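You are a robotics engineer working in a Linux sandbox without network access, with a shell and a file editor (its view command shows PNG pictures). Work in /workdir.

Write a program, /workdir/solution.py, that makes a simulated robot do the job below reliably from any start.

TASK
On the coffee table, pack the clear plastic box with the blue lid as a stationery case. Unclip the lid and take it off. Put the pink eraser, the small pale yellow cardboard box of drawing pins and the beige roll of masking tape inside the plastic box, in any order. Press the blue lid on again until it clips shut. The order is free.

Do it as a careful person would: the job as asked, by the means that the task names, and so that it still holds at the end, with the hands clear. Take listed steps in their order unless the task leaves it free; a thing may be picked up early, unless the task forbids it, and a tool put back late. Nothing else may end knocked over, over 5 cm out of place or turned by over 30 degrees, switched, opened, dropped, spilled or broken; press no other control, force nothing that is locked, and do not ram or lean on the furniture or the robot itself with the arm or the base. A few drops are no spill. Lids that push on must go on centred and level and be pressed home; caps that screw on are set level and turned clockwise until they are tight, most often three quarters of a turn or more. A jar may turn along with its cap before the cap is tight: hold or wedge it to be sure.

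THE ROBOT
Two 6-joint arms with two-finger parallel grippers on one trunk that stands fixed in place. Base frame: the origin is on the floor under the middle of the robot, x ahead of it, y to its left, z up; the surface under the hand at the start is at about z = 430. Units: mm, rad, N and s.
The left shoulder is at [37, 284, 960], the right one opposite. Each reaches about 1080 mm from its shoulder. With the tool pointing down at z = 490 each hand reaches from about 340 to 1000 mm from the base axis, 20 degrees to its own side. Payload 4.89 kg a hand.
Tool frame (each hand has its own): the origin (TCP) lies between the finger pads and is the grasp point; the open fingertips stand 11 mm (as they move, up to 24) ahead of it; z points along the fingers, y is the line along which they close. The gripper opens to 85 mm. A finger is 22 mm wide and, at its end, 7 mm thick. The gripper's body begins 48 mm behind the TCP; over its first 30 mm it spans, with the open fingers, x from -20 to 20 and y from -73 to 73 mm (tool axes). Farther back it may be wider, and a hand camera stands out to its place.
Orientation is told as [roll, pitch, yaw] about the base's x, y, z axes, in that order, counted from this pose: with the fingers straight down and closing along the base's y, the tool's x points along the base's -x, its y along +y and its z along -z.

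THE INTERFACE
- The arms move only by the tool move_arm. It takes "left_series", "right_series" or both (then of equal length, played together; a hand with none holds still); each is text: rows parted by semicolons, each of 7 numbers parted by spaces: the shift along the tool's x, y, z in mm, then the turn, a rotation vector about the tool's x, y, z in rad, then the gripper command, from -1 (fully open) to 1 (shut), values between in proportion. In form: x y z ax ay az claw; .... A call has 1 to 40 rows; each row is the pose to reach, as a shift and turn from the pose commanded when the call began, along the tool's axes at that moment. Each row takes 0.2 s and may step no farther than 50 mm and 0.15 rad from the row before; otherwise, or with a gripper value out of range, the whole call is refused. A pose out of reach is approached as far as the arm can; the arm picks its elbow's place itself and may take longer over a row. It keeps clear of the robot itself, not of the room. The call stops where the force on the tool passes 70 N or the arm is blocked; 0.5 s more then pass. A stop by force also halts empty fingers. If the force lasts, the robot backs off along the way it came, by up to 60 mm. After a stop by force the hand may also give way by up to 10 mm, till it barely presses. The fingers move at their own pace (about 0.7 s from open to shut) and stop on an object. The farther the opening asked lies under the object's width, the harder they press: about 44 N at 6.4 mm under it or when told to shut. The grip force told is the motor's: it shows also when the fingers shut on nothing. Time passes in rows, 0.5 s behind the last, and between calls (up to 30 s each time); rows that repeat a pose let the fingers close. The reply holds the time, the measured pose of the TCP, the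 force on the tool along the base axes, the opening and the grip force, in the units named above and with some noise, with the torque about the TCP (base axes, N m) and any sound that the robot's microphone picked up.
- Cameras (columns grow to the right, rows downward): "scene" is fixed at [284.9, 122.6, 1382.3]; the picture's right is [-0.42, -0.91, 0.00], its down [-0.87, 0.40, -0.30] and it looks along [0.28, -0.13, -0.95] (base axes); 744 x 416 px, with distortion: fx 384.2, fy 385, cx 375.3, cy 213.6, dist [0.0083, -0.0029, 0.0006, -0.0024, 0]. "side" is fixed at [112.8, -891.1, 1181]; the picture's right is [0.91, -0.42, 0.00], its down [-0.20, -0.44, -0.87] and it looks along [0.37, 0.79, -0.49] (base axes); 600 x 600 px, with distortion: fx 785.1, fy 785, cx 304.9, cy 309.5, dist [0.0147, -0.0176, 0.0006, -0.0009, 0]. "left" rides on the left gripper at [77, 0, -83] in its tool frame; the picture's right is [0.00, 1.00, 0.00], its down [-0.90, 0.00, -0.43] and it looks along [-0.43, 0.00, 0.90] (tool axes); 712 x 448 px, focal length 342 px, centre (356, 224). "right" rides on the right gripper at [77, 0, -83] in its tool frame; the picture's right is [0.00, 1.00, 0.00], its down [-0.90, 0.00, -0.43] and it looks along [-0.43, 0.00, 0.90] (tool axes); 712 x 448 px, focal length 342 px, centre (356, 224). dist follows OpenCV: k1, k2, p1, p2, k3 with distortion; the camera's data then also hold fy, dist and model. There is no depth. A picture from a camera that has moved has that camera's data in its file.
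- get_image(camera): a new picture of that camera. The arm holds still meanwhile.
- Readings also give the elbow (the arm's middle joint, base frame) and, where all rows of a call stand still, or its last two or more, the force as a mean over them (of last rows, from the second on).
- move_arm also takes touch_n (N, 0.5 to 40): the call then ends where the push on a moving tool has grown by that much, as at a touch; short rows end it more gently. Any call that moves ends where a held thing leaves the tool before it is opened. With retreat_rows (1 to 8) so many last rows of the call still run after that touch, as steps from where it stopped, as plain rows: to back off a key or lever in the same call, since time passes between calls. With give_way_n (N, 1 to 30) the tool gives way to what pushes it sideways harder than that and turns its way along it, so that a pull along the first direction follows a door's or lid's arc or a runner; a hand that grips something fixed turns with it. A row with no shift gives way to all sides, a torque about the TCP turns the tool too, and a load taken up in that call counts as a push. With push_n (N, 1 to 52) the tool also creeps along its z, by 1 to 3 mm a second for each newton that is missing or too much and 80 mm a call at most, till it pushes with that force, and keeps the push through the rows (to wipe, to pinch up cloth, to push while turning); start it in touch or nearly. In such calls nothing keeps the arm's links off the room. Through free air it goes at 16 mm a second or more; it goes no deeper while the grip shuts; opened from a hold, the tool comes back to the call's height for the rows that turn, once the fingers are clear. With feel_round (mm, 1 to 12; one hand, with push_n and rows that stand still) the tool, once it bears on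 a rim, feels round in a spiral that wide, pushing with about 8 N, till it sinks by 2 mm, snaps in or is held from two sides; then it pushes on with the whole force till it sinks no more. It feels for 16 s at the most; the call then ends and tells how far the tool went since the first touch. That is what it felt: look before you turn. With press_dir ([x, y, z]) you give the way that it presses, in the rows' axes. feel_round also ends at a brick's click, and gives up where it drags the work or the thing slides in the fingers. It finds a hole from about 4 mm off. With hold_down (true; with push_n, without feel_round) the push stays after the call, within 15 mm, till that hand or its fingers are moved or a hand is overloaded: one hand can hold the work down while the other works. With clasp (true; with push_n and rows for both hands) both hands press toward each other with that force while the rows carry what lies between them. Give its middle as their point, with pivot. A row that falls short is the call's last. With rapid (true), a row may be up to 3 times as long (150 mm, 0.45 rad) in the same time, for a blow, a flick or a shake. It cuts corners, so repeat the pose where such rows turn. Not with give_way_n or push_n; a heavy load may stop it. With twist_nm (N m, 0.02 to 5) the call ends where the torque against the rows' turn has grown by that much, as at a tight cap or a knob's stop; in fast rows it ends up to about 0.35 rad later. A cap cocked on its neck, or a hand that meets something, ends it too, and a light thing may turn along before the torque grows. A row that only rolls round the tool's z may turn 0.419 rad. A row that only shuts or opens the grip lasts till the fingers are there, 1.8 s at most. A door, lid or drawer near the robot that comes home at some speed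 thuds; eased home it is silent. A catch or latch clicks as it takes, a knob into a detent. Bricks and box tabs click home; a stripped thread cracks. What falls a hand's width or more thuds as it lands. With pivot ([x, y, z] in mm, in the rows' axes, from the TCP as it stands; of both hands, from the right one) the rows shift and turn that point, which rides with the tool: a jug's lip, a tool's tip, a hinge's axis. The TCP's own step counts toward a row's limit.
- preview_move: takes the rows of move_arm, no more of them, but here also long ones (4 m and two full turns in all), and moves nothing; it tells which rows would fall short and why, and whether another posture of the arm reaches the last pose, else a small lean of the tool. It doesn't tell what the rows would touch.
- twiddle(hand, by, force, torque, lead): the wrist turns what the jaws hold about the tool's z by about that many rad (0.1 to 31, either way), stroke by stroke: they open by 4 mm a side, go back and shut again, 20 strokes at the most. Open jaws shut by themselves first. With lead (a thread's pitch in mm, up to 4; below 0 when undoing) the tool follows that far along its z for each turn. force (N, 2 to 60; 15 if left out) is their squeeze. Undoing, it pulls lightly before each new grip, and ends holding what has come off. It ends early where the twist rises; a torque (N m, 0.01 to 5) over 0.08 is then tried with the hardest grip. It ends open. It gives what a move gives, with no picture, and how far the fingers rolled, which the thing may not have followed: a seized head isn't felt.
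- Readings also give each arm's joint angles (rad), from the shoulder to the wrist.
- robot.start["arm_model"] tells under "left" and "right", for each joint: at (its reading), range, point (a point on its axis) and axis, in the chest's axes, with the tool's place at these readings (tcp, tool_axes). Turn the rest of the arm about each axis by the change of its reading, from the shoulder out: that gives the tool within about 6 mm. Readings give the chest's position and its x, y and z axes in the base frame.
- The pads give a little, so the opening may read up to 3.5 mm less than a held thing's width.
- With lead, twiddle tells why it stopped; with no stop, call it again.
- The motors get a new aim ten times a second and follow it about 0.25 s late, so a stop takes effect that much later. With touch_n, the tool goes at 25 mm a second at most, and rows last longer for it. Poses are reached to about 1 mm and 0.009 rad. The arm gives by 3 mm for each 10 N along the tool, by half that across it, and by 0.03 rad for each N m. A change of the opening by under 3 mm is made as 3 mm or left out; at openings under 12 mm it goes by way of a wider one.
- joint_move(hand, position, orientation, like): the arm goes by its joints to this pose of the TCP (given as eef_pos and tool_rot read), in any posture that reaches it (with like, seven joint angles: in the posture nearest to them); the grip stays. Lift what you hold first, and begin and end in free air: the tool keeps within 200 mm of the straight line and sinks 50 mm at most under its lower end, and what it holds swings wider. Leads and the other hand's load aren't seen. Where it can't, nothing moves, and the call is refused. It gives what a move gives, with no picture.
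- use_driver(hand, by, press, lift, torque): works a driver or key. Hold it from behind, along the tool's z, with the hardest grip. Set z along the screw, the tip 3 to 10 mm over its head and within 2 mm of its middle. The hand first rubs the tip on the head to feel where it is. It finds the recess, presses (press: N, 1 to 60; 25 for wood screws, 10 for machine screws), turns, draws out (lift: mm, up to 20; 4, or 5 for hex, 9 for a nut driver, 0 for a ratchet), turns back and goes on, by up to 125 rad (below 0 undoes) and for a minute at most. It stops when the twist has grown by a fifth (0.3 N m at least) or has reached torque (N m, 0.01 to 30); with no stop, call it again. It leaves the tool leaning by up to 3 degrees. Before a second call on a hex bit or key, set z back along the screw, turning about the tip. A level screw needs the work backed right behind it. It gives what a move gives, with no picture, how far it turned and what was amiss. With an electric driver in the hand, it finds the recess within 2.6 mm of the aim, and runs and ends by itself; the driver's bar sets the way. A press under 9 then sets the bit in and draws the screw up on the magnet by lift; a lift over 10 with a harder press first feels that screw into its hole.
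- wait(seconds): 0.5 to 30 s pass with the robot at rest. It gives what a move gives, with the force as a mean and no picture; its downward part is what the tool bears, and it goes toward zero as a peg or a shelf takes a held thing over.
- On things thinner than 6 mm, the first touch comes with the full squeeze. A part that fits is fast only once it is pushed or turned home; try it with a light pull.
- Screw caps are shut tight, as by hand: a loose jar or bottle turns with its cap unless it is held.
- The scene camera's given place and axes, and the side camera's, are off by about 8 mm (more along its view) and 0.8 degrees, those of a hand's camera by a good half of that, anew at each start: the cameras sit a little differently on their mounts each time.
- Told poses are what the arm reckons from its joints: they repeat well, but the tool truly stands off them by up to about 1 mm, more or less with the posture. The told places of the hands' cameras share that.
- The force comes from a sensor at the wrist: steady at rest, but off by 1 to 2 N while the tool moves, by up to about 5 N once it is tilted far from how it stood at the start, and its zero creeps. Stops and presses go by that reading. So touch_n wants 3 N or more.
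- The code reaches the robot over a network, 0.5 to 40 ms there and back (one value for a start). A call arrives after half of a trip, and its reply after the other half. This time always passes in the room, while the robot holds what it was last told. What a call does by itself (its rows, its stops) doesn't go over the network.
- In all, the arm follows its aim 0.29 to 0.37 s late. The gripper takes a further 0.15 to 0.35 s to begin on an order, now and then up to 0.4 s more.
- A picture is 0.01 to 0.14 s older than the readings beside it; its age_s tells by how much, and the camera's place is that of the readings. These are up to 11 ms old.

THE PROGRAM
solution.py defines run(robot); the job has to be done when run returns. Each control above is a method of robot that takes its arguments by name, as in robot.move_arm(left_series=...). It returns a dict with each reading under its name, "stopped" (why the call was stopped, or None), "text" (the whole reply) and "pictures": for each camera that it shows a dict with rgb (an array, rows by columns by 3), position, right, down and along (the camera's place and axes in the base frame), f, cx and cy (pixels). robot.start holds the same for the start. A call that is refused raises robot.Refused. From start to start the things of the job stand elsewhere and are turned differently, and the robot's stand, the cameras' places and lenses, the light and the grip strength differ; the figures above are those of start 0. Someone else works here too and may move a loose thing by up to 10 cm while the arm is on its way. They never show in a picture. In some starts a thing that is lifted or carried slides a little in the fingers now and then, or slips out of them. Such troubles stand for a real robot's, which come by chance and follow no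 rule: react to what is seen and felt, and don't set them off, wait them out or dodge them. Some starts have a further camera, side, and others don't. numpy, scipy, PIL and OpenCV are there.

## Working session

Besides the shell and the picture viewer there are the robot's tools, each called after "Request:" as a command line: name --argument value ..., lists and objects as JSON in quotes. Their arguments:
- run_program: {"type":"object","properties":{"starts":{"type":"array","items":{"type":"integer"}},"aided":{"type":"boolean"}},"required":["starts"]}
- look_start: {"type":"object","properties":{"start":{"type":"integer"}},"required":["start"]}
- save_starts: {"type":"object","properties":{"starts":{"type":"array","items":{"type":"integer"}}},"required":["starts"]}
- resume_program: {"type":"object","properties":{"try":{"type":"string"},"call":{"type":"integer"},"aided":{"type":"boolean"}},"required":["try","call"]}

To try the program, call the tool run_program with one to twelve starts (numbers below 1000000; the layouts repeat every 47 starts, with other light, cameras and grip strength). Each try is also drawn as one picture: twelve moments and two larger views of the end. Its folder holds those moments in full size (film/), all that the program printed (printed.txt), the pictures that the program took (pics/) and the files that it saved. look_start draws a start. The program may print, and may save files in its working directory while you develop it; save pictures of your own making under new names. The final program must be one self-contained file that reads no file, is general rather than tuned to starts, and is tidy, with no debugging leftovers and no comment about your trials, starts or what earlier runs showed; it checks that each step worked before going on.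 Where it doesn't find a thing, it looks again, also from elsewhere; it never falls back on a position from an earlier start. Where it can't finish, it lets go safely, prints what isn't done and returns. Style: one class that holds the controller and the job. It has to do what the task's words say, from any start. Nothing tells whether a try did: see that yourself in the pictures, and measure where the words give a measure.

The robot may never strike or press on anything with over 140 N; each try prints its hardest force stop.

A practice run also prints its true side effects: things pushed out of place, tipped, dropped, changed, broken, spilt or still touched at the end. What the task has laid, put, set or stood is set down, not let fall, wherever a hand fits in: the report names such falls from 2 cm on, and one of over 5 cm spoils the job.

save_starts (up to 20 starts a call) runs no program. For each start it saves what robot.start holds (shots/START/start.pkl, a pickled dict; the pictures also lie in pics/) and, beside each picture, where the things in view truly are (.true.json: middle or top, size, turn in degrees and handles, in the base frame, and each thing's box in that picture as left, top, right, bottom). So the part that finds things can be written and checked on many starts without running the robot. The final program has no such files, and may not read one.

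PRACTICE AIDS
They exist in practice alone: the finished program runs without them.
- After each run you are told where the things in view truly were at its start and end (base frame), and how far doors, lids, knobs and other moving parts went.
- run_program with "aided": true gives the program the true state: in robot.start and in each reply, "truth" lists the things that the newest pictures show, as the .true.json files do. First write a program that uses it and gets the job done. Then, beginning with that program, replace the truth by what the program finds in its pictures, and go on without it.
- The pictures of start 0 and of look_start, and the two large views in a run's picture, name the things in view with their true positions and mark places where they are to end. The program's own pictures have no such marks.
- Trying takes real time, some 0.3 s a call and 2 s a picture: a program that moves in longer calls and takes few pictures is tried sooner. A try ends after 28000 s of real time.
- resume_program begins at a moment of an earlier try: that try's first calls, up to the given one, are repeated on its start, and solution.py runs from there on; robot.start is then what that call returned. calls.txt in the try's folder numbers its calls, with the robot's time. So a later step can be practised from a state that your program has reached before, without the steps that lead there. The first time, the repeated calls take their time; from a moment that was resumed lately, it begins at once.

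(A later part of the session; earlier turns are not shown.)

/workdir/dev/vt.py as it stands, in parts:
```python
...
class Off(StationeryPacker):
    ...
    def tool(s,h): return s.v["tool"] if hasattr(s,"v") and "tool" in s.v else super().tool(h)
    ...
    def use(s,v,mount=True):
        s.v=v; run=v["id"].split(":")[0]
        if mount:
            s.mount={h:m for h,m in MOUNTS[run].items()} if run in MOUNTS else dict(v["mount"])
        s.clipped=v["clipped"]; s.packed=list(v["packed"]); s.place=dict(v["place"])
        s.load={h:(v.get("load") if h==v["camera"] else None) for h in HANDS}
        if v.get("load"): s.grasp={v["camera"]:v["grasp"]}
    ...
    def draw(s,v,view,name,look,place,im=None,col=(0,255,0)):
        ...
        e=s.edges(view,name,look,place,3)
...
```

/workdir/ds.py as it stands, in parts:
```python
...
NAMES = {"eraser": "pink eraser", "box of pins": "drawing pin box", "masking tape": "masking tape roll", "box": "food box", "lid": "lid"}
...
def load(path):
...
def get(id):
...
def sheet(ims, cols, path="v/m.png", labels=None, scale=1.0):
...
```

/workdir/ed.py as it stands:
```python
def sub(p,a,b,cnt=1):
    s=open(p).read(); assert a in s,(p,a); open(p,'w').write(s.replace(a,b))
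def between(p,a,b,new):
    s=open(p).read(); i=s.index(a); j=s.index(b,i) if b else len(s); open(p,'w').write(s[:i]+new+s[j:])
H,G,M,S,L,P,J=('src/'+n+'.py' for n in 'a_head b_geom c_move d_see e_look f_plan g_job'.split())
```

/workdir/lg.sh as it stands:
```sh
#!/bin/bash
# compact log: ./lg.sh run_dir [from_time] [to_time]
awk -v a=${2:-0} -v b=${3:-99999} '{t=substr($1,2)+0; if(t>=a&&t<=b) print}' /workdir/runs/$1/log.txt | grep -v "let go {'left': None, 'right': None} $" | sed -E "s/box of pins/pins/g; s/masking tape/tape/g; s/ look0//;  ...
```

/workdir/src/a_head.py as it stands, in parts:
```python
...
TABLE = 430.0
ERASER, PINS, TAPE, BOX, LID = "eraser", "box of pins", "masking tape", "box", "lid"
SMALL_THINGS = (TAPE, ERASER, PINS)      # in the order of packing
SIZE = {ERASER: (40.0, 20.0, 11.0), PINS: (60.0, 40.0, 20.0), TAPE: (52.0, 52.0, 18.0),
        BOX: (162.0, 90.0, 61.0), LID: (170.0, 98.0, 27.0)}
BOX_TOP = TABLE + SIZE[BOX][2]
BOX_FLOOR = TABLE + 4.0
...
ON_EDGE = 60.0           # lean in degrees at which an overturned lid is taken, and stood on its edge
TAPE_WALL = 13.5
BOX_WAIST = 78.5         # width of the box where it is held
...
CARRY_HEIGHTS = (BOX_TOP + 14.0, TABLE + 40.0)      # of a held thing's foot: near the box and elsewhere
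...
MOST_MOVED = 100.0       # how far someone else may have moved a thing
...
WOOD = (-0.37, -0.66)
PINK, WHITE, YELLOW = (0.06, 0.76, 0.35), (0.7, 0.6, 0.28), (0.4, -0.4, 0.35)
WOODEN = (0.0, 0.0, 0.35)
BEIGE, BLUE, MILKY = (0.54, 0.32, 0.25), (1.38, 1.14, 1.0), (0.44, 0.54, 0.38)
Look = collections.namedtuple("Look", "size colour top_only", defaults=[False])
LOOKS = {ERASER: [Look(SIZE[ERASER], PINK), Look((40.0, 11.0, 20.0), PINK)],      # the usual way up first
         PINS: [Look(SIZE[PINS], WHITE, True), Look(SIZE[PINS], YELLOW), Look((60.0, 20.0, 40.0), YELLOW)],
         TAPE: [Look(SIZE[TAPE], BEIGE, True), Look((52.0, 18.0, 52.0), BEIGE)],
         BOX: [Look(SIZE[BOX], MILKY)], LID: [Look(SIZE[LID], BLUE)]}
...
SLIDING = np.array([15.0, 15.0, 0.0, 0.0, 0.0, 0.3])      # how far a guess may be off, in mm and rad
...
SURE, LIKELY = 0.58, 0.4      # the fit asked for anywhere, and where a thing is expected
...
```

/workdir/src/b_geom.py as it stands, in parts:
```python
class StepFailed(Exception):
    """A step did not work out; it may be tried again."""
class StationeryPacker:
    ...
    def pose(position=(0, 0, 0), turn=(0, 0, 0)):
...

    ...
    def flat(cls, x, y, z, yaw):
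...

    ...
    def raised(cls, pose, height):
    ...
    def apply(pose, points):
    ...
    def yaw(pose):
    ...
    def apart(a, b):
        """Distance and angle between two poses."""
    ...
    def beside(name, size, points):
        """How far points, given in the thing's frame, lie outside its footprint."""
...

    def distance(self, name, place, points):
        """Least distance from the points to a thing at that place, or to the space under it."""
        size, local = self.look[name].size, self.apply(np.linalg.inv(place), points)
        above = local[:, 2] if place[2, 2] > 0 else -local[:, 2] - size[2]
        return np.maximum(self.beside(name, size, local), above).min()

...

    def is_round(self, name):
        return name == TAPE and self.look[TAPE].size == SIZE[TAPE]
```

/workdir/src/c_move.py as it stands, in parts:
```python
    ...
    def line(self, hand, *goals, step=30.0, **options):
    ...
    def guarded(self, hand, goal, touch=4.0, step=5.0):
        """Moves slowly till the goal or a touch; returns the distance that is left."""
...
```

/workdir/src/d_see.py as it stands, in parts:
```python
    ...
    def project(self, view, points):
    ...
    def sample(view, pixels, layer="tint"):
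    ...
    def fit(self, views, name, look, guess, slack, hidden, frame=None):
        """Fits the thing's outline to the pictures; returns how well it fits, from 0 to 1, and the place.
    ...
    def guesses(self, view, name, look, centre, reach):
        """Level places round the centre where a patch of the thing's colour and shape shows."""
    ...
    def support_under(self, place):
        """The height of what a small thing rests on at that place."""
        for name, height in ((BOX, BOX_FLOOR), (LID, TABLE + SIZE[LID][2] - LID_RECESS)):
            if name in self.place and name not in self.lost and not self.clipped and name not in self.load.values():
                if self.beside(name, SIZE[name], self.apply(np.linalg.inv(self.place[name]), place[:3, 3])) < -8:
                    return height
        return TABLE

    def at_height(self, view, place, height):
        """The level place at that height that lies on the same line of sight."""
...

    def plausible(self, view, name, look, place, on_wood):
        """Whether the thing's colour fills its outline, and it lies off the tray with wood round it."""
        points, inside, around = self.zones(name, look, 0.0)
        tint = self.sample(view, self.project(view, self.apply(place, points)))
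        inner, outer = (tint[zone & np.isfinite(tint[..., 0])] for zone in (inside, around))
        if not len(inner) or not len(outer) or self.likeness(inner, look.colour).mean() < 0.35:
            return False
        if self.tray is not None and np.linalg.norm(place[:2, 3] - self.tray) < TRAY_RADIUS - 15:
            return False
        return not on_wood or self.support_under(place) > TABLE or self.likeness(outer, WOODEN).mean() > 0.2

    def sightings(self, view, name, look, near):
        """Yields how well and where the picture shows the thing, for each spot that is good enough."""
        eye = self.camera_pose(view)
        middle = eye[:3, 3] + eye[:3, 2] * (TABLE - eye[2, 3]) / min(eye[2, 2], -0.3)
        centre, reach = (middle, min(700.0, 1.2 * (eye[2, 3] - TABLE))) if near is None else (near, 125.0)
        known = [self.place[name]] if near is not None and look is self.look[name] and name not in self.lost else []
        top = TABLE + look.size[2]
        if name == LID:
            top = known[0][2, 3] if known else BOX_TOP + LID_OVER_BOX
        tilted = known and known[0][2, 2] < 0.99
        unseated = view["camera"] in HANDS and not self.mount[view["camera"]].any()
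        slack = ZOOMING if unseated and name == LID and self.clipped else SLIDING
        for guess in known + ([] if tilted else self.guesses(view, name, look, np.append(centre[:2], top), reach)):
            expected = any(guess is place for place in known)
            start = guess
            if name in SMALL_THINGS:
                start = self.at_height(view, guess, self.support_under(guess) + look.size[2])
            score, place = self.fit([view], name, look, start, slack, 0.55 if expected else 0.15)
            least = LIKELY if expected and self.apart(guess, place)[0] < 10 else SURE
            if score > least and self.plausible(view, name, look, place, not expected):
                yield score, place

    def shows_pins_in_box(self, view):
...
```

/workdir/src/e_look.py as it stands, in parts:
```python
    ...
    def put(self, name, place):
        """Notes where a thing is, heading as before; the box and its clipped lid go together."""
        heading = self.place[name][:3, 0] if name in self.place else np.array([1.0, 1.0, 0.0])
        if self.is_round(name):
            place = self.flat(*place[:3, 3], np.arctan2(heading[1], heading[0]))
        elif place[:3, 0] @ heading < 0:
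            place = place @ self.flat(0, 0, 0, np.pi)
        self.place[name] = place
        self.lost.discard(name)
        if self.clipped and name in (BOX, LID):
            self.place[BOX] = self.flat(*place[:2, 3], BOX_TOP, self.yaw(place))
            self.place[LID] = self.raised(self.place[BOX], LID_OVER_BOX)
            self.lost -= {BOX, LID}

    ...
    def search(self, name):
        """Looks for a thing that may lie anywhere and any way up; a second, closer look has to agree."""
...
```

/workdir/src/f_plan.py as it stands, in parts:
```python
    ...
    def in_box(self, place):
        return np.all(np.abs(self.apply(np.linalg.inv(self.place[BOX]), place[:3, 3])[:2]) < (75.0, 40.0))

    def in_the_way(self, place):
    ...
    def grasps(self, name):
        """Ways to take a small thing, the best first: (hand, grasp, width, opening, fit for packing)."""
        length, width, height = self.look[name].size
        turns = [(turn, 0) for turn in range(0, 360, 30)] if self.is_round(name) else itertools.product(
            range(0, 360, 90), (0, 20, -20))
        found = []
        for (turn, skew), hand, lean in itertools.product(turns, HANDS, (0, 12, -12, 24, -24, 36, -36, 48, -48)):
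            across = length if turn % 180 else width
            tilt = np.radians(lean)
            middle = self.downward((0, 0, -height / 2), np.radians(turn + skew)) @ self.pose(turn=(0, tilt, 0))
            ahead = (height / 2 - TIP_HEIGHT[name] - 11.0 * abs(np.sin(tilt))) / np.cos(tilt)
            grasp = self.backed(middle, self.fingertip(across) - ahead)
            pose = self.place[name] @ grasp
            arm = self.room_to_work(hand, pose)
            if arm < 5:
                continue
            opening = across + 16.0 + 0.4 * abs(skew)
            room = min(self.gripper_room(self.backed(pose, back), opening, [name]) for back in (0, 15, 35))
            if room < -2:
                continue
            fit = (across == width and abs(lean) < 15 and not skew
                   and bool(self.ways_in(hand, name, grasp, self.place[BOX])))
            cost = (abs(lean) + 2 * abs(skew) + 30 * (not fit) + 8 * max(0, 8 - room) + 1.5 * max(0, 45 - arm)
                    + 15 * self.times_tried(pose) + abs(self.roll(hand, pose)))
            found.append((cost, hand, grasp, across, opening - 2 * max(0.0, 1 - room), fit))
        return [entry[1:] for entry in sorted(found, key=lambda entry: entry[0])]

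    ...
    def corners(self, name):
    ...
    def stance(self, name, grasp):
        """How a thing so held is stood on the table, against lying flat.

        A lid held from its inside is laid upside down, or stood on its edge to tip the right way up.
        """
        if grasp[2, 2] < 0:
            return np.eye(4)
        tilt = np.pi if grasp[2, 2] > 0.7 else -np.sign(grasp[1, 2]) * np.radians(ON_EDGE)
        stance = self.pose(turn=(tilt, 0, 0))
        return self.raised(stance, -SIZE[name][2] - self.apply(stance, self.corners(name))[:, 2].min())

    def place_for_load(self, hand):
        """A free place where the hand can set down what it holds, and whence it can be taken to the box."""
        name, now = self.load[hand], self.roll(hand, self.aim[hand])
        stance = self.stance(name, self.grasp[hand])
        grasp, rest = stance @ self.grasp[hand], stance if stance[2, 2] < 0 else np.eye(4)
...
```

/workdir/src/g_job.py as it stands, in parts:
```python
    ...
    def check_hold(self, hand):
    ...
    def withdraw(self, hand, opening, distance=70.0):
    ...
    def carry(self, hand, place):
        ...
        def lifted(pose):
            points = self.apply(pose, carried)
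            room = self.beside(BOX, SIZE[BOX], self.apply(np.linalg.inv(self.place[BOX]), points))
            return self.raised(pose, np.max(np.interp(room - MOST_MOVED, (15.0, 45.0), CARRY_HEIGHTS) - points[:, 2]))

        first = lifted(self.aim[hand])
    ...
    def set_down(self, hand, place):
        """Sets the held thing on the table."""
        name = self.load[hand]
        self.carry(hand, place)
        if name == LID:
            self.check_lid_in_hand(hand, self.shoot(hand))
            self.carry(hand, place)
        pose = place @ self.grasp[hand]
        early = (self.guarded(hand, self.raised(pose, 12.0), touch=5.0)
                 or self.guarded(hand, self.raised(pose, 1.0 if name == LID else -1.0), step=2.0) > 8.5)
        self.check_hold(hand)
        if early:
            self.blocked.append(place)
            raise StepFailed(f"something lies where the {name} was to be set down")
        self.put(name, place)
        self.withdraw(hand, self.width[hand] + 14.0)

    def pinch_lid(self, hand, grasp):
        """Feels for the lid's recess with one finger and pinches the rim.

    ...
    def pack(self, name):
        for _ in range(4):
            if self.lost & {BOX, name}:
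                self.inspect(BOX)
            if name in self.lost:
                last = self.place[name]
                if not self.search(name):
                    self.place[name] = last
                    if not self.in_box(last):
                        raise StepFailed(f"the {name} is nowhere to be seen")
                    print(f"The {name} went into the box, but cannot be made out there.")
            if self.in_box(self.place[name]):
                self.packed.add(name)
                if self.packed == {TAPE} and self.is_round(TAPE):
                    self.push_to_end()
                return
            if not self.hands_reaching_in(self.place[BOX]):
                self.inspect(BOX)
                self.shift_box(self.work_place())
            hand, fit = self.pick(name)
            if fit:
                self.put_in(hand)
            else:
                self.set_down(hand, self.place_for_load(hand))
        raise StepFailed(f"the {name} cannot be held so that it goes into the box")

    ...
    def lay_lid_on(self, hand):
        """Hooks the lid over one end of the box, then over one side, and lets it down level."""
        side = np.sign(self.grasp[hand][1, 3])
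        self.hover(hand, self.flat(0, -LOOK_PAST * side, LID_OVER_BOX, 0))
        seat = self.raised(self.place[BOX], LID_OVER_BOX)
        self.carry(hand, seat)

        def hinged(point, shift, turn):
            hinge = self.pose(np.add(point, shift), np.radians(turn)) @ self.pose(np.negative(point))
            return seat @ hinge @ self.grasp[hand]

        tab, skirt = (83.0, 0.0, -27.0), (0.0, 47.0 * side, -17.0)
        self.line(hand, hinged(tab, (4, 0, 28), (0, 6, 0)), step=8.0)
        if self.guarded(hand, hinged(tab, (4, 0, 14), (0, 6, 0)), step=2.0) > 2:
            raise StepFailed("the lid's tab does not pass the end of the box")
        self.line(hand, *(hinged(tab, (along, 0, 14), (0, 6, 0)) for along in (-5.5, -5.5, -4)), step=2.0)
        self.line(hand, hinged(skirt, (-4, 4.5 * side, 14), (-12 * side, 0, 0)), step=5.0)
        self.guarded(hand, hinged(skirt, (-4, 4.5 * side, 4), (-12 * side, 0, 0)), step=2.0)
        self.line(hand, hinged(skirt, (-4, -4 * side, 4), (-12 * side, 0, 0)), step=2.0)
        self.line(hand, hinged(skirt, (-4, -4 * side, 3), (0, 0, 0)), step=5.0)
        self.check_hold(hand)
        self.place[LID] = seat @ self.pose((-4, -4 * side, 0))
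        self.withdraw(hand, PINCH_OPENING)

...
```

```bash
cd /workdir && rm -rf src_v4 && cp -r src src_v4 && cat > /tmp/x.py <<'EOF'
from ed import *
# A: things balanced on the rim
sub(S,'''    def plausible(self, view''','''    def rests(self, view, name, look, guess):
        """Where on the line of sight the thing may rest; one that has fallen may be balanced on the box's rim."""
        if name not in SMALL_THINGS:
            return [guess]
        below, on_rim = (self.at_height(view, guess, z + look.size[2]) for z in (self.support_under(guess), BOX_TOP))
        if self.clipped or (name not in self.lost and self.place[name][2, 3] < BOX_TOP + 5.0):
            return [below]
        return [below, on_rim] if abs(self.outside(BOX, on_rim[:3, 3])) < look.size[0] / 2 else [below]

    def plausible(self, view''')
sub(S,'''            start = guess
            if name in SMALL_THINGS:
                start = self.at_height(view, guess, self.support_under(guess) + look.size[2])
            score, place = self.fit([view], name, look, start, slack, 0.55 if expected else 0.15)
            least = LIKELY if expected and self.apart(guess, place)[0] < 10 else SURE
            if score > least and self.plausible(view, name, look, place, not expected):
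                yield score, place
''','''            for start in self.rests(view, name, look, guess):
                score, place = self.fit([view], name, look, start, slack, 0.55 if expected else 0.15)
                least = LIKELY if expected and self.apart(guess, place)[0] < 10 else SURE
                if score > least and self.plausible(view, name, look, place, not expected):
                    yield score, place
''')
sub(S,'''                if self.beside(name, SIZE[name], self.apply(np.linalg.inv(self.place[name]), place[:3, 3])) < -8:
''','''                if self.outside(name, place[:3, 3]) < -8:
''')
sub(G,'''    def distance(self, name, place, points):''','''    def outside(self, name, points):
        """How far points lie outside the footprint of the box or the lid where it now is."""
        return self.beside(name, SIZE[name], self.apply(np.linalg.inv(self.place[name]), points))

    def distance(self, name, place, points):''')
sub(J,'''            room = self.beside(BOX, SIZE[BOX], self.apply(np.linalg.inv(self.place[BOX]), points))
            return self.raised(pose, np.max(np.interp(room - MOST_MOVED, (15.0, 45.0), CARRY_HEIGHTS) - points[:, 2]))
''','''            heights = np.interp(self.outside(BOX, points) - MOST_MOVED, (15.0, 45.0), CARRY_HEIGHTS)
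            return self.raised(pose, np.max(heights - points[:, 2]))
''')
sub(P,'''        return np.all(np.abs(self.apply(np.linalg.inv(self.place[BOX]), place[:3, 3])[:2]) < (75.0, 40.0))
''','''        return self.outside(BOX, place[:3, 3]) < -5.0 and place[2, 3] < BOX_TOP
''')
sub(J,'''                last = self.place[name]
                if not self.search(name):
                    self.place[name] = last
                    if not self.in_box(last):
                        raise StepFailed(f"the {name} is nowhere to be seen")
                    print(f"The {name} went into the box, but cannot be made out there.")
''','''                fallen = self.flat(*self.place[name][:2, 3], BOX_FLOOR + SIZE[name][2], 0.0)
                if not self.search(name):
                    self.place[name] = fallen
                    if not self.in_box(fallen):
                        raise StepFailed(f"the {name} is nowhere to be seen")
                    print(f"The {name} left the fingers over the box, but cannot be made out there.")
''')
# B: pins on end
sub(H,'''         PINS: [Look(SIZE[PINS], WHITE, True), Look(SIZE[PINS], YELLOW), Look((60.0, 20.0, 40.0), YELLOW)],
''','''         PINS: [Look(SIZE[PINS], WHITE, True), Look(SIZE[PINS], YELLOW), Look((60.0, 20.0, 40.0), YELLOW),
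                Look((40.0, 20.0, 60.0), YELLOW)],
''')
sub(P,'''            fit = (across == width and abs(lean) < 15 and not skew
''','''            fit = (across == width and abs(lean) < 15 and not skew and not self.too_tall(name)
''')
sub(G,'''    def is_round(self, name):''','''    def too_tall(self, name):
        return name in SMALL_THINGS and self.look[name].size[2] > BOX_TOP - BOX_FLOOR

    def is_round(self, name):''')
sub(P,'''        A lid held from its inside is laid upside down, or stood on its edge to tip the right way up.
        """
        if grasp[2, 2] < 0:
            return np.eye(4)
        tilt = np.pi if grasp[2, 2] > 0.7 else -np.sign(grasp[1, 2]) * np.radians(ON_EDGE)
        stance = self.pose(turn=(tilt, 0, 0))
        return self.raised(stance, -SIZE[name][2] - self.apply(stance, self.corners(name))[:, 2].min())
''','''        A lid held from its inside is laid upside down, or stood on its edge to tip the right way up.
        What stands too tall for the box is set on an edge, so that it tips onto its side.
        """
        if self.too_tall(name):
            turn = grasp[:3, 1] * np.radians(TOPPLING) * (1.0 if grasp[2, 0] > 0 else -1.0)
        elif grasp[2, 2] > 0:
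            turn = (np.pi if grasp[2, 2] > 0.7 else -np.sign(grasp[1, 2]) * np.radians(ON_EDGE), 0, 0)
        else:
            return np.eye(4)
        stance = self.pose(turn=turn)
        return self.raised(stance, -self.look[name].size[2] - self.apply(stance, self.corners(name))[:, 2].min())
''')
sub(H,'''TAPE_WALL =''','''TOPPLING = 42.0          # tilt in degrees at which the box of pins tips over from its end
TAPE_WALL =''')
sub(J,'''        self.put(name, place)
        self.withdraw(hand, self.width[hand] + 14.0)
''','''        self.put(name, place)
        self.withdraw(hand, self.width[hand] + 14.0)
        if self.too_tall(name):
            self.lost.add(name)
''')
# C: guarded lowering of the lid
sub(J,'''        self.line(hand, hinged(skirt, (-4, 4.5 * side, 14), (-12 * side, 0, 0)), step=5.0)
        self.guarded(hand, hinged(skirt, (-4, 4.5 * side, 4), (-12 * side, 0, 0)), step=2.0)
        self.line(hand, hinged(skirt, (-4, -4 * side, 4), (-12 * side, 0, 0)), step=2.0)
        self.line(hand, hinged(skirt, (-4, -4 * side, 3), (0, 0, 0)), step=5.0)
''','''        self.line(hand, hinged(skirt, (-4, 4.5 * side, 14), (-12 * side, 0, 0)), step=5.0)
        self.guarded(hand, hinged(skirt, (-4, 4.5 * side, 4), (-12 * side, 0, 0)), step=2.0)
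        self.line(hand, hinged(skirt, (-4, -4 * side, 4), (-12 * side, 0, 0)), step=2.0)
        self.guarded(hand, hinged(skirt, (-4, -4 * side, 3), (0, 0, 0)), touch=12.0)
''')
EOF
python /tmp/x.py; ./lg.sh 031_start71 560 900 | head -70; grep -n "" runs/030_start60/calls.txt | tail -42 | cut -c1-200
```

```text
t563 spot pins v88 search [] MISSED
t568 spot pins v89 search [] MISSED
t568 spot pins v- search [] MISSED
t568 spot pins v- search [] MISSED
t580 spot pins v90 search [] MISSED
t593 spot pins v91 search [] MISSED
t593 STEP shut_box
t597 spot lid v92 inspect [0.91, 0.91] [678.4 185. 457. ] err [-1.7 0.3 0. ] y0
t597 lid grasp left long lean 0 fit True cost 11
t608 spot lid v93 confirm [0.9, 0.9] [677.9 185.5 457. ] err [-1.6 -0.4 0. ] y0
t611 spot lid v94 confirm [0.9, 0.85] [678.1 185.4 457. ] err [-1.8 -0.2 0. ] y0
t614 touch in pinch_lid left left 9.9 [708.8 154.2 475.8]
t617 grip left lid gap 11.8 42.5
t625 FUMBLE lid
t625 let go {'left': 'lid', 'right': None} the lid slipped out of the fingers
t647 examined True v99 [805.6 -10.3 477.1] tilt 48.3 {'centre': [800.0, -7.0, 472.0], 'yaw': -131.0, 'tilt': 49, 'foot_top_z': [430.0, 514.0]}
t647 lid grasp right long lean 35 fit False cost 252
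t661 spot lid v100 confirm [0.94] [805.1 -11.9 477.1] err [0.3 7.1 -36.9] y0 TILT 49
t664 spot lid v101 confirm [0.96] [804.9 -11.1 477.1] err [-0.2 6.4 -36.9] y-0 TILT 49
t668 touch in pinch_lid right left 8.2 [786.3 -11.5 521.4]
t671 grip right lid gap 11.8 43.0
t671 set down lid [-120. 150.]
t684 lid in hand v102 changed by 6.0 0.093 [555.4 60.7 525.4] [557.0, 62.0, 517.0] [500.0, 534.0] 5
t693 right hand out of reach, approached as far as the arm can: row 3 (row 3: joint 3 at its end (1 is at the shoulder); short by 11.0 mm and 0.0 rad)
t697 spot lid v103 inspect [0.97, 0.97] [557.5 63.6 457. ] err [0.8 0.1 0. ] y0
t697 lid grasp left long lean 0 fit True cost 15
t706 spot lid v104 confirm [0.91, 0.91] [558.5 63.9 457. ] err [1.7 -0.3 0. ] y-0
t708 spot lid v105 confirm [0.9, 0.86] [558.2 63.7 457. ] err [1.4 -0.3 0. ] y-0
t712 touch in pinch_lid left left 9.9 [587.7 32.2 475.9]
t715 grip left lid gap 11.8 43.0
t719 lid in hand v106 changed by 0.0 0.000 [678.9 105.9 532.1] [678.0, 105.0, 522.0] [513.0, 531.0] 0
t719 spot box v106 watch_box [0.95] [744.4 33.4 491. ] err [0.2 -0.7 0. ] y0
t732 touch in lay_lid_on left left 2.9 [779.5 -9.8 524.9]
t736 stopped in row 7 (left hand): the force on the tool passed its limit at 70 N (the readings are from after the stop)
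t736 let go {'left': 'lid', 'right': None} the lid slipped out of the fingers
t758 examined True v110 [746.5 22.4 505.8] tilt 14.7 {'centre': [744.0, 24.0, 498.0], 'yaw': 38.0, 'tilt': 15, 'foot_top_z': [473.0, 524.0]}
t758 lid grasp left long lean 0 fit True cost 9
t763 spot lid v111 confirm [0.97] [746.1 22.4 505.8] err [0.6 -2.6 -18.2] y-0 TILT 15
t766 spot lid v112 confirm [0.95] [745.8 22.7 505.8] err [0.6 -2.2 -18.2] y-0 TILT 15
t770 touch in pinch_lid left left 11.2 [722.3 50.3 535.8]
t773 grip left lid gap 11.8 43.1
t776 lid in hand v113 changed by 0.0 0.000 [811.9 -39.8 531.5] [811.0, -41.0, 522.0] [512.0, 531.0] 1
t776 spot box v113 watch_box [0.8] [731.9 43.5 491. ] err [-1.7 0.9 0. ] y-0
t778 lid in hand v114 changed by 0.0 0.000 [799. -29.8 531.3] [798.0, -31.0, 522.0] [512.0, 531.0] 1
t778 spot box v114 watch_box [0.96] [732. 43.5 491. ] err [-1.8 1. 0. ] y-0
t794 stopped in row 7 (left hand): the held thing left the tool
t794 let go {'left': 'lid', 'right': None} the lid slipped out of the fingers
t816 examined True v118 [718.4 51.7 502.9] tilt 18.6 {'centre': [719.0, 49.0, 496.0], 'yaw': 43.0, 'tilt': 18, 'foot_top_z': [472.0, 519.0]}
t816 lid grasp left long lean 0 fit True cost 9
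t821 spot lid v119 confirm [0.91] [718.3 51.8 502.9] err [1.4 2.6 -16.1] y-0 TILT 18
t824 spot lid v120 confirm [0.83] [718.4 51.5 502.9] err [1.3 2.2 -16.1] y-0 TILT 18
t828 touch in pinch_lid left left 10.4 [742.1 25.8 535.1]
t831 grip left lid gap 11.8 42.7
t834 lid in hand v121 changed by 0.0 0.000 [663.1 117.3 531.7] [662.0, 116.0, 522.0] [513.0, 532.0] 1
t834 spot box v121 watch_box [0.95, 0.74] [736.1 32. 491. ] err [-0.1 0.1 0. ] y-0
t849 stopped in row 7 (left hand): the held thing left the tool
t849 let go {'left': 'lid', 'right': None} the lid slipped out of the fingers
t872 examined True v125 [766.4 -3.3 477.6] tilt 49.3 {'centre': [761.0, 1.0, 473.0], 'yaw': 42.0, 'tilt': 49, 'foot_top_z': [430.0, 515.0]}
t872 lid grasp right long lean 20 fit False cost 187
t888 spot lid v126 confirm [0.9] [765.4 -4.6 477.6] err [-0.5 -7.1 -37.4] y0 TILT 49
t892 spot lid v127 confirm [0.83] [765.4 -3.8 477.6] err [0.1 -6.5 -37.4] y0 TILT 49
t895 touch in pinch_lid right left 18.0 [790.6 -47.5 464.5]
t895 let go {'left': None, 'right': None} the lid's recess is not where it was seen
192:192 304.0 s move_arm
193:193 306.2 s move_arm
194:194 307.9 s move_arm
195:195 309.5 s move_arm
196:196 311.6 s move_arm
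197:197 313.4 s move_arm
198:198 315.0 s move_arm
199:199 319.3 s move_arm
200:200 321.1 s move_arm
201:201 325.8 s move_arm
202:202 327.0 s move_arm
203:203 328.0 s wait
204:204 328.0 s get_image
205:205 332.1 s move_arm
206:206 333.2 s move_arm
207:207 334.2 s wait
208:208 334.2 s get_image
209:209 338.1 s move_arm
210:210 339.1 s move_arm
211:211 340.1 s wait
212:212 340.1 s get_image
213:213 346.4 s move_arm
214:214 350.1 s move_arm
215:215 351.7 s move_arm
216:216 352.7 s wait
217:217 352.8 s get_image
218:218 354.5 s move_arm
219:219 357.6 s move_arm
220:220 358.6 s move_arm
221:221 359.7 s move_arm
222:222 360.7 s move_arm
223:223 361.8 s move_arm
224:224 362.8 s move_arm
225:225 363.8 s move_arm
226:226 364.9 s move_arm
227:227 365.9 s move_arm
228:228 369.0 s move_arm
229:229 371.2 s move_arm
230:230 372.2 s wait
231:231 372.2 s get_image
232:232 377.3 s move_arm
233:233 379.1 s move_arm
```

```bash
cd /workdir && cat > /tmp/x.py <<'EOF'
from ed import *
sub(G,'''        return name in SMALL_THINGS and self.look[name].size[2] > BOX_TOP - BOX_FLOOR
''','''        return name in SMALL_THINGS and self.look[name].size[2] > TALLEST
''')
sub(H,'''TOPPLING = 42.0          # tilt in degrees at which the box of pins tips over from its end
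''','''TALLEST = 45.0           # what stands taller is tipped onto its side before it is packed
TOPPLING = 36.0          # tilt in degrees that makes it tip
''')
sub(P,'''            turn = grasp[:3, 1] * np.radians(TOPPLING) * (1.0 if grasp[2, 0] > 0 else -1.0)
''','''            turn = grasp[:3, 1] * np.radians(np.copysign(TOPPLING, -grasp[2, 0]))
''')
sub(P,'''        turns = [(turn, 0) for turn in range(0, 360, 30)] if self.is_round(name) else itertools.product(
            range(0, 360, 90), (0, 20, -20))
''','''        if self.is_round(name):
            turns = [(turn, 0) for turn in range(0, 360, 30)]
        else:
            turns = itertools.product((90, 270) if self.too_tall(name) else (0, 90, 180, 270), (0, 20, -20))
''')
sub(P,'''            fit = (across == width and abs(lean) < 15 and not skew and not self.too_tall(name)
''','''            fit = (across == width and abs(lean) < 15 and not skew
''')
sub(J,'''        self.guarded(hand, hinged(skirt, (-4, -4 * side, 3), (0, 0, 0)), touch=12.0)
        self.check_hold(hand)
''','''        level = hinged(skirt, (-4, -4 * side, 3), (0, 0, 0))
        self.guarded(hand, level, touch=12.0)
        self.check_hold(hand)
        if self.apart(self.tool(hand), level)[1] > 0.1:
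            raise StepFailed("something keeps the lid from coming down level")
''')
EOF
python /tmp/x.py
cat > dev/v9.py <<'EOF'
from vt import *
j=Off()
for id,name in (("031_start61:24",TAPE),("031_start68:34",ERASER),("031_start2:48",PINS),("031_start71:30",TAPE),("031_start71:66",PINS)):
    r,i=id.split(":"); vs=ds.load(f"/workdir/runs/{r}/views.pkl")
    for v in vs[int(i)-1:int(i)+5]:
        if v["camera"]=="scene": continue
        view=j.use(v); j.tray=v["tray"]; j.lost=set(v["lost"])|{name}
        t=v["truth"].get(ds.NAMES[name])
        res=[(round(s,2),k,p[:3,3]) for k,l in enumerate(LOOKS[name]) for s,p in j.sightings(view,name,l,None)]
        print(v["id"],v["stack"][2:4],t and (t["centre"],t["foot_top_z"],t["tilt"]),sorted(res,key=lambda e:-e[0])[:3])
EOF
cd dev && python v9.py
```

```text
031_start61:23 ['inspect:box', 'pack'] ([640.0, 59.0, 500.0], [491.0, 509.0], 0) [(np.float64(0.98), 0, array([640.5,  59.5, 509. ]))]
031_start61:24 ['search:masking tape', 'pack'] ([640.0, 59.0, 500.0], [491.0, 509.0], 0) [(np.float64(0.95), 0, array([640.4,  59.8, 509. ]))]
031_start61:26 ['search:masking tape', 'pack'] ([640.0, 59.0, 500.0], [491.0, 509.0], 0) [(np.float64(0.98), 0, array([640.3,  59.4, 509. ]))]
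031_start61:27 ['search:masking tape', 'pack'] ([640.0, 59.0, 500.0], [491.0, 509.0], 0) [(np.float64(0.98), 0, array([640.2,  59.6, 509. ]))]
031_start61:28 ['search:masking tape', 'pack'] ([640.0, 59.0, 500.0], [491.0, 509.0], 0) [(np.float64(0.99), 0, array([640.3,  59.2, 509. ]))]
031_start68:33 ['inspect:box', 'pack'] ([637.0, 133.0, 496.0], [491.0, 502.0], 0) [(np.float64(0.96), 0, array([637.2, 132.1, 502. ]))]
031_start68:34 ['search:eraser', 'pack'] ([637.0, 133.0, 496.0], [491.0, 502.0], 0) [(np.float64(0.94), 0, array([637.1, 132.4, 502. ]))]
031_start68:36 ['search:eraser', 'pack'] ([637.0, 133.0, 496.0], [491.0, 502.0], 0) [(np.float64(0.95), 0, array([636.5, 132.7, 502. ]))]
031_start68:37 ['search:eraser', 'pack'] ([637.0, 133.0, 496.0], [491.0, 502.0], 0) [(np.float64(0.95), 0, array([636.3, 132.2, 502. ]))]
031_start68:38 ['search:eraser', 'pack'] ([637.0, 133.0, 496.0], [491.0, 502.0], 0) []
031_start2:47 ['inspect:box', 'pack'] ([684.0, -146.0, 460.0], [430.0, 490.0], 90) [(np.float64(0.73), 3, array([ 682.1, -144. ,  490. ]))]
031_start2:48 ['search:box of pins', 'pack'] ([684.0, -146.0, 460.0], [430.0, 490.0], 90) [(np.float64(0.7), 3, array([ 683.5, -146.5,  490. ]))]
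031_start2:50 ['search:box of pins', 'pack'] ([684.0, -146.0, 460.0], [430.0, 490.0], 90) []
031_start2:51 ['search:box of pins', 'pack'] ([684.0, -146.0, 460.0], [430.0, 490.0], 90) [(np.float64(0.78), 3, array([ 683.5, -145. ,  490. ]))]
031_start2:52 ['search:box of pins', 'pack'] ([684.0, -146.0, 460.0], [430.0, 490.0], 90) [(np.float64(0.75), 3, array([ 683.3, -145.3,  490. ]))]
031_start71:29 ['inspect:box', 'pack'] ([757.0, 10.0, 460.0], [429.0, 491.0], 90) []
031_start71:30 ['search:masking tape', 'pack'] ([757.0, 10.0, 460.0], [429.0, 491.0], 90) []
031_start71:32 ['search:masking tape', 'pack'] ([757.0, 10.0, 460.0], [429.0, 491.0], 90) []
031_start71:33 ['search:masking tape', 'pack'] ([757.0, 10.0, 460.0], [429.0, 491.0], 90) []
031_start71:34 ['search:masking tape', 'pack'] ([757.0, 10.0, 460.0], [429.0, 491.0], 90) []
031_start71:65 ['inspect:box', 'pack'] ([780.0, 51.0, 471.0], [434.0, 507.0], 97) []
031_start71:66 ['search:box of pins', 'pack'] ([780.0, 51.0, 471.0], [434.0, 507.0], 97) []
031_start71:68 ['search:box of pins', 'pack'] ([780.0, 51.0, 471.0], [434.0, 507.0], 97) []
031_start71:69 ['search:box of pins', 'pack'] ([780.0, 51.0, 471.0], [434.0, 507.0], 97) []
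031_start71:70 ['search:box of pins', 'pack'] ([780.0, 51.0, 471.0], [434.0, 507.0], 97) []
```

```bash
cd /workdir/dev && cat > v10.py <<'EOF'
from vt import *
j=Off(); ims=[]
vs=ds.load("/workdir/runs/031_start71/views.pkl")
for i in (29,30,32,33):
    v=vs[i]; view=j.use(v); j.tray=v["tray"]; j.lost=set(v["lost"])|{TAPE}
    t=v["truth"][ds.NAMES[TAPE]]; look=LOOKS[TAPE][1]
    gs=j.guesses(view,TAPE,look,np.array([757,10,TABLE+52.]),100)
    print(t["yaw"],[(g[:3,3],round(np.degrees(j.yaw(g)))) for g in gs])
    best=max(((*j.fit([view],TAPE,look,j.flat(757,10,486,y),SLIDING,0.15),) for y in np.radians(np.arange(0,180,15))),key=lambda e:e[0])
    print(best[0],best[1][:3,3],np.degrees(j.yaw(best[1])),j.plausible(view,TAPE,look,best[1],True))
    c=np.int32(j.project(view,np.array([757,10,460.])))
    im=j.draw(v,view,TAPE,look,best[1])
    for a in (v["rgb"],im): ims.append(cv2.copyMakeBorder(a,100,100,100,100,0)[c[1]+20:c[1]+180,c[0]+20:c[0]+180])
ds.sheet(ims,4,"../v/m.png",scale=2)
EOF
python v10.py
```

```text
-140.0 [(array([757.,  10., 482.]), 36), (array([708.4, -32.6, 482. ]), 144), (array([681. ,  19.1, 482. ]), 48), (array([808.7,  37.4, 482. ]), 48)]
0.1625312681318532 [762.9  -1.8 486. ] 61.34339184214273 True
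-140.0 [(array([757.,  10., 482.]), 36), (array([729.6, -32.6, 482. ]), 36), (array([811.7,  40.4, 482. ]), 48), (array([681. ,  19.1, 482. ]), 48)]
0.18248232669756126 [764.1   2.  486. ] 64.3336523279704 True
-140.0 [(array([720.5, -23.4, 482. ]), 132), (array([702.3,  70.8, 482. ]), 48), (array([802.6,  46.5, 482. ]), 84), (array([763.1,  19.1, 482. ]), 60)]
0.20130398759534865 [772.8   5.5 486. ] 133.2669557325029 True
-140.0 [(array([881.6, 116.4, 482. ]), 0), (array([802.6, -26.5, 482. ]), 60)]
0.0 [757.  10. 486.] 0.0 False
```

View /workdir/v/m.png

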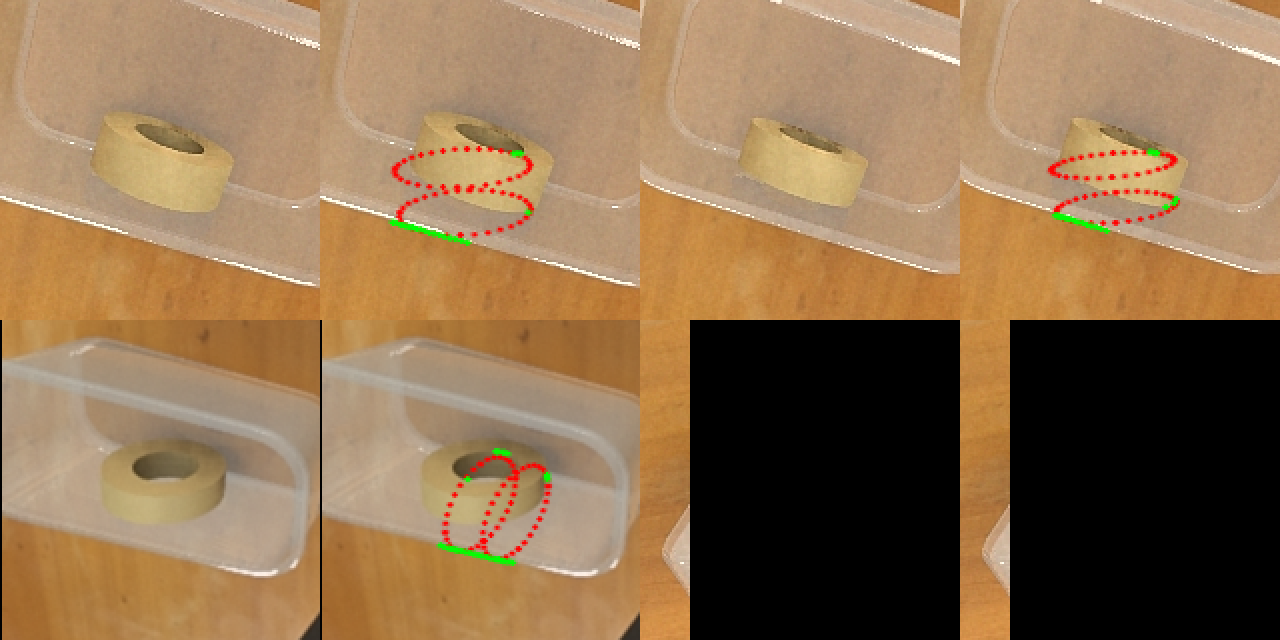

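```bash
cd /workdir/dev && cat > v11.py <<'EOF'
from vt import *
j=Off()
np.set_printoptions(precision=2)
vs=ds.load("/workdir/runs/031_start71/views.pkl")
for i in (29,30,32):
    v=vs[i]; view=j.use(v); j.tray=v["tray"]; j.lost=set(v["lost"])|{TAPE}
    pl=j.flat(757,10,486,np.radians(40))
    for nm,pts in (("tread",[(x,y,-(26-np.sqrt(26**2-x*x))) for x in np.arange(-20,21,4) for y in (-4,0,4)]),("round",[(x,y,-26) for x in (-36,36) for y in (-10,-5,0,5,10)])):
        t=j.sample(view,j.project(view,j.apply(pl,np.array(pts)))[None])[0]
        print(i,nm,np.nanmean(t,0),np.nanstd(t,0))
    for col in ((0.5,0.15,0.25),(0.5,0.2,0.25),(0.5,0.1,0.2),(0.45,0.12,0.18),(0.54,0.2,0.2)):
        look=Look((52.,18.,52.),col)
        print("  ",col,[(round(s,2),p[:3,3].round()) for s,p in j.sightings(view,TAPE,look,None)])
EOF
python v11.py
```

```text
29 tread [0.48 0.29] [0.03 0.02]
29 round [0.42 0.47] [0.05 0.02]
   (0.5, 0.15, 0.25) [(np.float64(0.97), array([757.,  10., 486.]))]
   (0.5, 0.2, 0.25) [(np.float64(0.97), array([757.,  10., 486.]))]
   (0.5, 0.1, 0.2) []
   (0.45, 0.12, 0.18) []
   (0.54, 0.2, 0.2) [(np.float64(0.97), array([757.,  10., 486.]))]
30 tread [0.48 0.29] [0.03 0.02]
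30 round [0.39 0.46] [0.03 0.02]
   (0.5, 0.15, 0.25) [(np.float64(0.96), array([757.,  10., 486.]))]
   (0.5, 0.2, 0.25) [(np.float64(0.97), array([757.,  10., 486.]))]
   (0.5, 0.1, 0.2) []
   (0.45, 0.12, 0.18) [(np.float64(0.97), array([757.,  10., 486.]))]
   (0.54, 0.2, 0.2) [(np.float64(0.97), array([757.,  10., 486.]))]
32 tread [0.5  0.32] [0.02 0.06]
32 round [0.48 0.48] [0.04 0.02]
   (0.5, 0.15, 0.25) [(np.float64(0.99), array([757.,  13., 486.]))]
   (0.5, 0.2, 0.25) [(np.float64(0.95), array([756.,  13., 486.]))]
   (0.5, 0.1, 0.2) []
   (0.45, 0.12, 0.18) []
   (0.54, 0.2, 0.2) [(np.float64(0.98), array([756.,  13., 486.]))]
```

```bash
cd /workdir && cat > /tmp/x.py <<'EOF'
from ed import *
sub(H,'''PINK, WHITE, YELLOW = (0.06, 0.76, 0.35), (0.7, 0.6, 0.28), (0.4, -0.4, 0.35)
WOODEN = (0.0, 0.0, 0.35)
BEIGE, BLUE, MILKY = (0.54, 0.32, 0.25), (1.38, 1.14, 1.0), (0.44, 0.54, 0.38)
''','''WOODEN, BLUE, MILKY = (0.0, 0.0, 0.35), (1.38, 1.14, 1.0), (0.44, 0.54, 0.38)
PINK, WHITE, YELLOW = (0.06, 0.76, 0.35), (0.7, 0.6, 0.28), (0.4, -0.4, 0.35)
BEIGE, DEEP_BEIGE = (0.54, 0.32, 0.25), (0.54, 0.22, 0.2)
''')
sub(H,"Look((52.0, 18.0, 52.0), BEIGE)","Look((52.0, 18.0, 52.0), DEEP_BEIGE)")
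EOF
python /tmp/x.py; cd dev; cat > v12.py <<'EOF'
from vt import *
import glob,sys
j=Off(); n=0; bad=0; t0=time.time()
part=int(sys.argv[1])
for path in sorted(glob.glob("/workdir/runs/031_start*/views.pkl")+glob.glob("/workdir/runs/026_start*/views.pkl"))[part::2]:
    vs=ds.load(path)
    for v in vs:
        if v["camera"]=="scene" or v["clipped"] or v.get("load") or not any(s.startswith(("search","inspect","put_in")) for s in v["stack"]): continue
        if np.random.rand()>0.5: continue
        view=j.use(v); j.tray=v["tray"]
        for name in SMALL_THINGS:
            j.lost=set(v["lost"])|{name}
            t=v["truth"].get(ds.NAMES[name])
            res=[(round(float(s+0.08*(k==0)),2),k,p[:3,3]) for k,l in enumerate(LOOKS[name]) for s,p in j.sightings(view,name,l,None)]
            n+=1
            if res:
                b=max(res,key=lambda e:e[0])
                if t is None or np.linalg.norm(b[2][:2]-t["centre"][:2])>8 or abs(b[2][2]-t["foot_top_z"][1])>8:
                    bad+=1; print(v["id"],name,b,t and (t["centre"],t["foot_top_z"],t["tilt"]))
        v.pop("rgb")
    if time.time()-t0>480: break
print(n,bad)
EOF
(python v12.py 0 > /tmp/a0 2>&1 & python v12.py 1 > /tmp/a1 2>&1; wait); cat /tmp/a0 /tmp/a1
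```

```text
026_start1:45 masking tape (0.78, 1, array([796.3, 104.3, 482. ])) ([809.0, 115.0, 439.0], [430.0, 448.0], 0)
031_start2:33 masking tape (0.93, 0, array([ 587.3, -121. ,  452. ])) None
031_start2:33 eraser (1.0, 0, array([587.3, -26.6, 441. ])) None
031_start2:34 masking tape (0.87, 0, array([ 587.5, -121.3,  452. ])) None
031_start2:34 eraser (1.01, 0, array([586.9, -26.6, 441. ])) None
031_start2:34 box of pins (0.84, 0, array([459.2, -90.2, 450. ])) None
031_start2:35 masking tape (0.8, 0, array([ 587.4, -121.2,  452. ])) None
031_start2:35 eraser (1.02, 0, array([586.8, -26.2, 441. ])) None
031_start2:56 eraser (0.77, 1, array([ 523.8, -205.2,  450. ])) ([652.0, -55.0, 439.0], [434.0, 445.0], 180)
031_start2:117 eraser (0.62, 1, array([ 411.2, -119.3,  450. ])) ([652.0, -55.0, 439.0], [434.0, 445.0], 180)
031_start2:146 eraser (0.64, 1, array([ 412.1, -119.6,  450. ])) ([652.0, -55.0, 439.0], [434.0, 445.0], 180)
031_start2:205 eraser (0.66, 1, array([ 412.1, -120.1,  450. ])) ([652.0, -55.0, 439.0], [434.0, 445.0], 180)
918 12
026_start12:54 eraser (0.61, 1, array([698.8,  57.7, 450. ])) ([696.0, 59.0, 435.0], [430.0, 441.0], 0)
031_start33:35 eraser (0.65, 1, array([ 663.9, -276.2,  450. ])) ([888.0, -206.0, 435.0], [430.0, 441.0], 0)
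031_start33:42 eraser (0.75, 0, array([ 525.1, -153.1,  441. ])) ([888.0, -206.0, 435.0], [430.0, 441.0], 0)
031_start33:44 eraser (0.7, 1, array([400.8, -38.6, 450. ])) ([888.0, -206.0, 435.0], [430.0, 441.0], 0)
031_start33:62 eraser (0.64, 1, array([ 663.9, -276.1,  450. ])) ([888.0, -206.0, 435.0], [430.0, 441.0], 0)
031_start33:69 eraser (0.74, 0, array([ 525.1, -153.1,  441. ])) ([888.0, -206.0, 435.0], [430.0, 441.0], 0)
031_start33:71 eraser (0.72, 1, array([400.7, -38.5, 450. ])) ([888.0, -206.0, 435.0], [430.0, 441.0], 0)
031_start33:89 eraser (0.64, 1, array([ 664.1, -276.1,  450. ])) ([888.0, -206.0, 435.0], [430.0, 441.0], 0)
031_start33:98 eraser (0.68, 1, array([400.9, -39.3, 450. ])) ([888.0, -206.0, 435.0], [430.0, 441.0], 0)
031_start33:116 eraser (0.67, 1, array([433. , -86.9, 450. ])) ([888.0, -206.0, 435.0], [430.0, 441.0], 0)
031_start33:170 eraser (0.68, 1, array([432.7, -86.1, 450. ])) ([888.0, -206.0, 435.0], [430.0, 441.0], 0)
031_start33:177 eraser (0.76, 0, array([ 524.1, -152.3,  441. ])) ([888.0, -206.0, 435.0], [430.0, 441.0], 0)
031_start33:179 eraser (0.69, 1, array([399.9, -38. , 450. ])) ([888.0, -206.0, 435.0], [430.0, 441.0], 0)
031_start33:197 eraser (0.61, 1, array([ 663.3, -275.3,  450. ])) ([888.0, -206.0, 435.0], [430.0, 441.0], 0)
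031_start33:204 eraser (0.75, 0, array([ 524.5, -152.1,  441. ])) ([888.0, -206.0, 435.0], [430.0, 441.0], 0)
031_start62:35 eraser (0.69, 0, array([728.8,  58.2, 445. ])) ([723.0, 65.0, 439.0], [434.0, 445.0], 0)
031_start62:40 masking tape (0.96, 0, array([655.1,   2.2, 452. ])) None
031_start62:40 eraser (1.04, 0, array([722.8,  64.6, 445. ])) None
031_start62:40 box of pins (0.91, 1, array([786. , -37.2, 450. ])) None
031_start62:41 box of pins (0.92, 1, array([785.9, -36.7, 450. ])) None
477 20
```

```bash
cd /workdir/dev && cat > v13.py <<'EOF'
from vt import *
j=Off(); ims=[]; labels=[]
for id,name in (("031_start2:56",ERASER),("031_start2:117",ERASER),("031_start33:35",ERASER),("031_start33:42",ERASER),("031_start33:44",ERASER),("026_start1:45",TAPE),("031_start62:35",ERASER),("026_start12:54",ERASER)):
    v=ds.get(id); view=j.use(v); j.tray=v["tray"]; j.lost=set(v["lost"])|{name}
    s,k,p=max([(s+0.08*(k==0),k,p) for k,l in enumerate(LOOKS[name]) for s,p in j.sightings(view,name,l,None)],key=lambda e:e[0])
    c=np.int32(j.project(view,p[:3,3])); im=j.draw(v,view,name,LOOKS[name][k],p)
    ims.append(cv2.copyMakeBorder(im,100,100,100,100,0)[c[1]+20:c[1]+180,c[0]+20:c[0]+180]); labels.append(id+" %.2f"%s)
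ds.sheet(ims,4,"../v/m.png",labels,scale=2)
EOF
python v13.py
```

```text
(no output)
```

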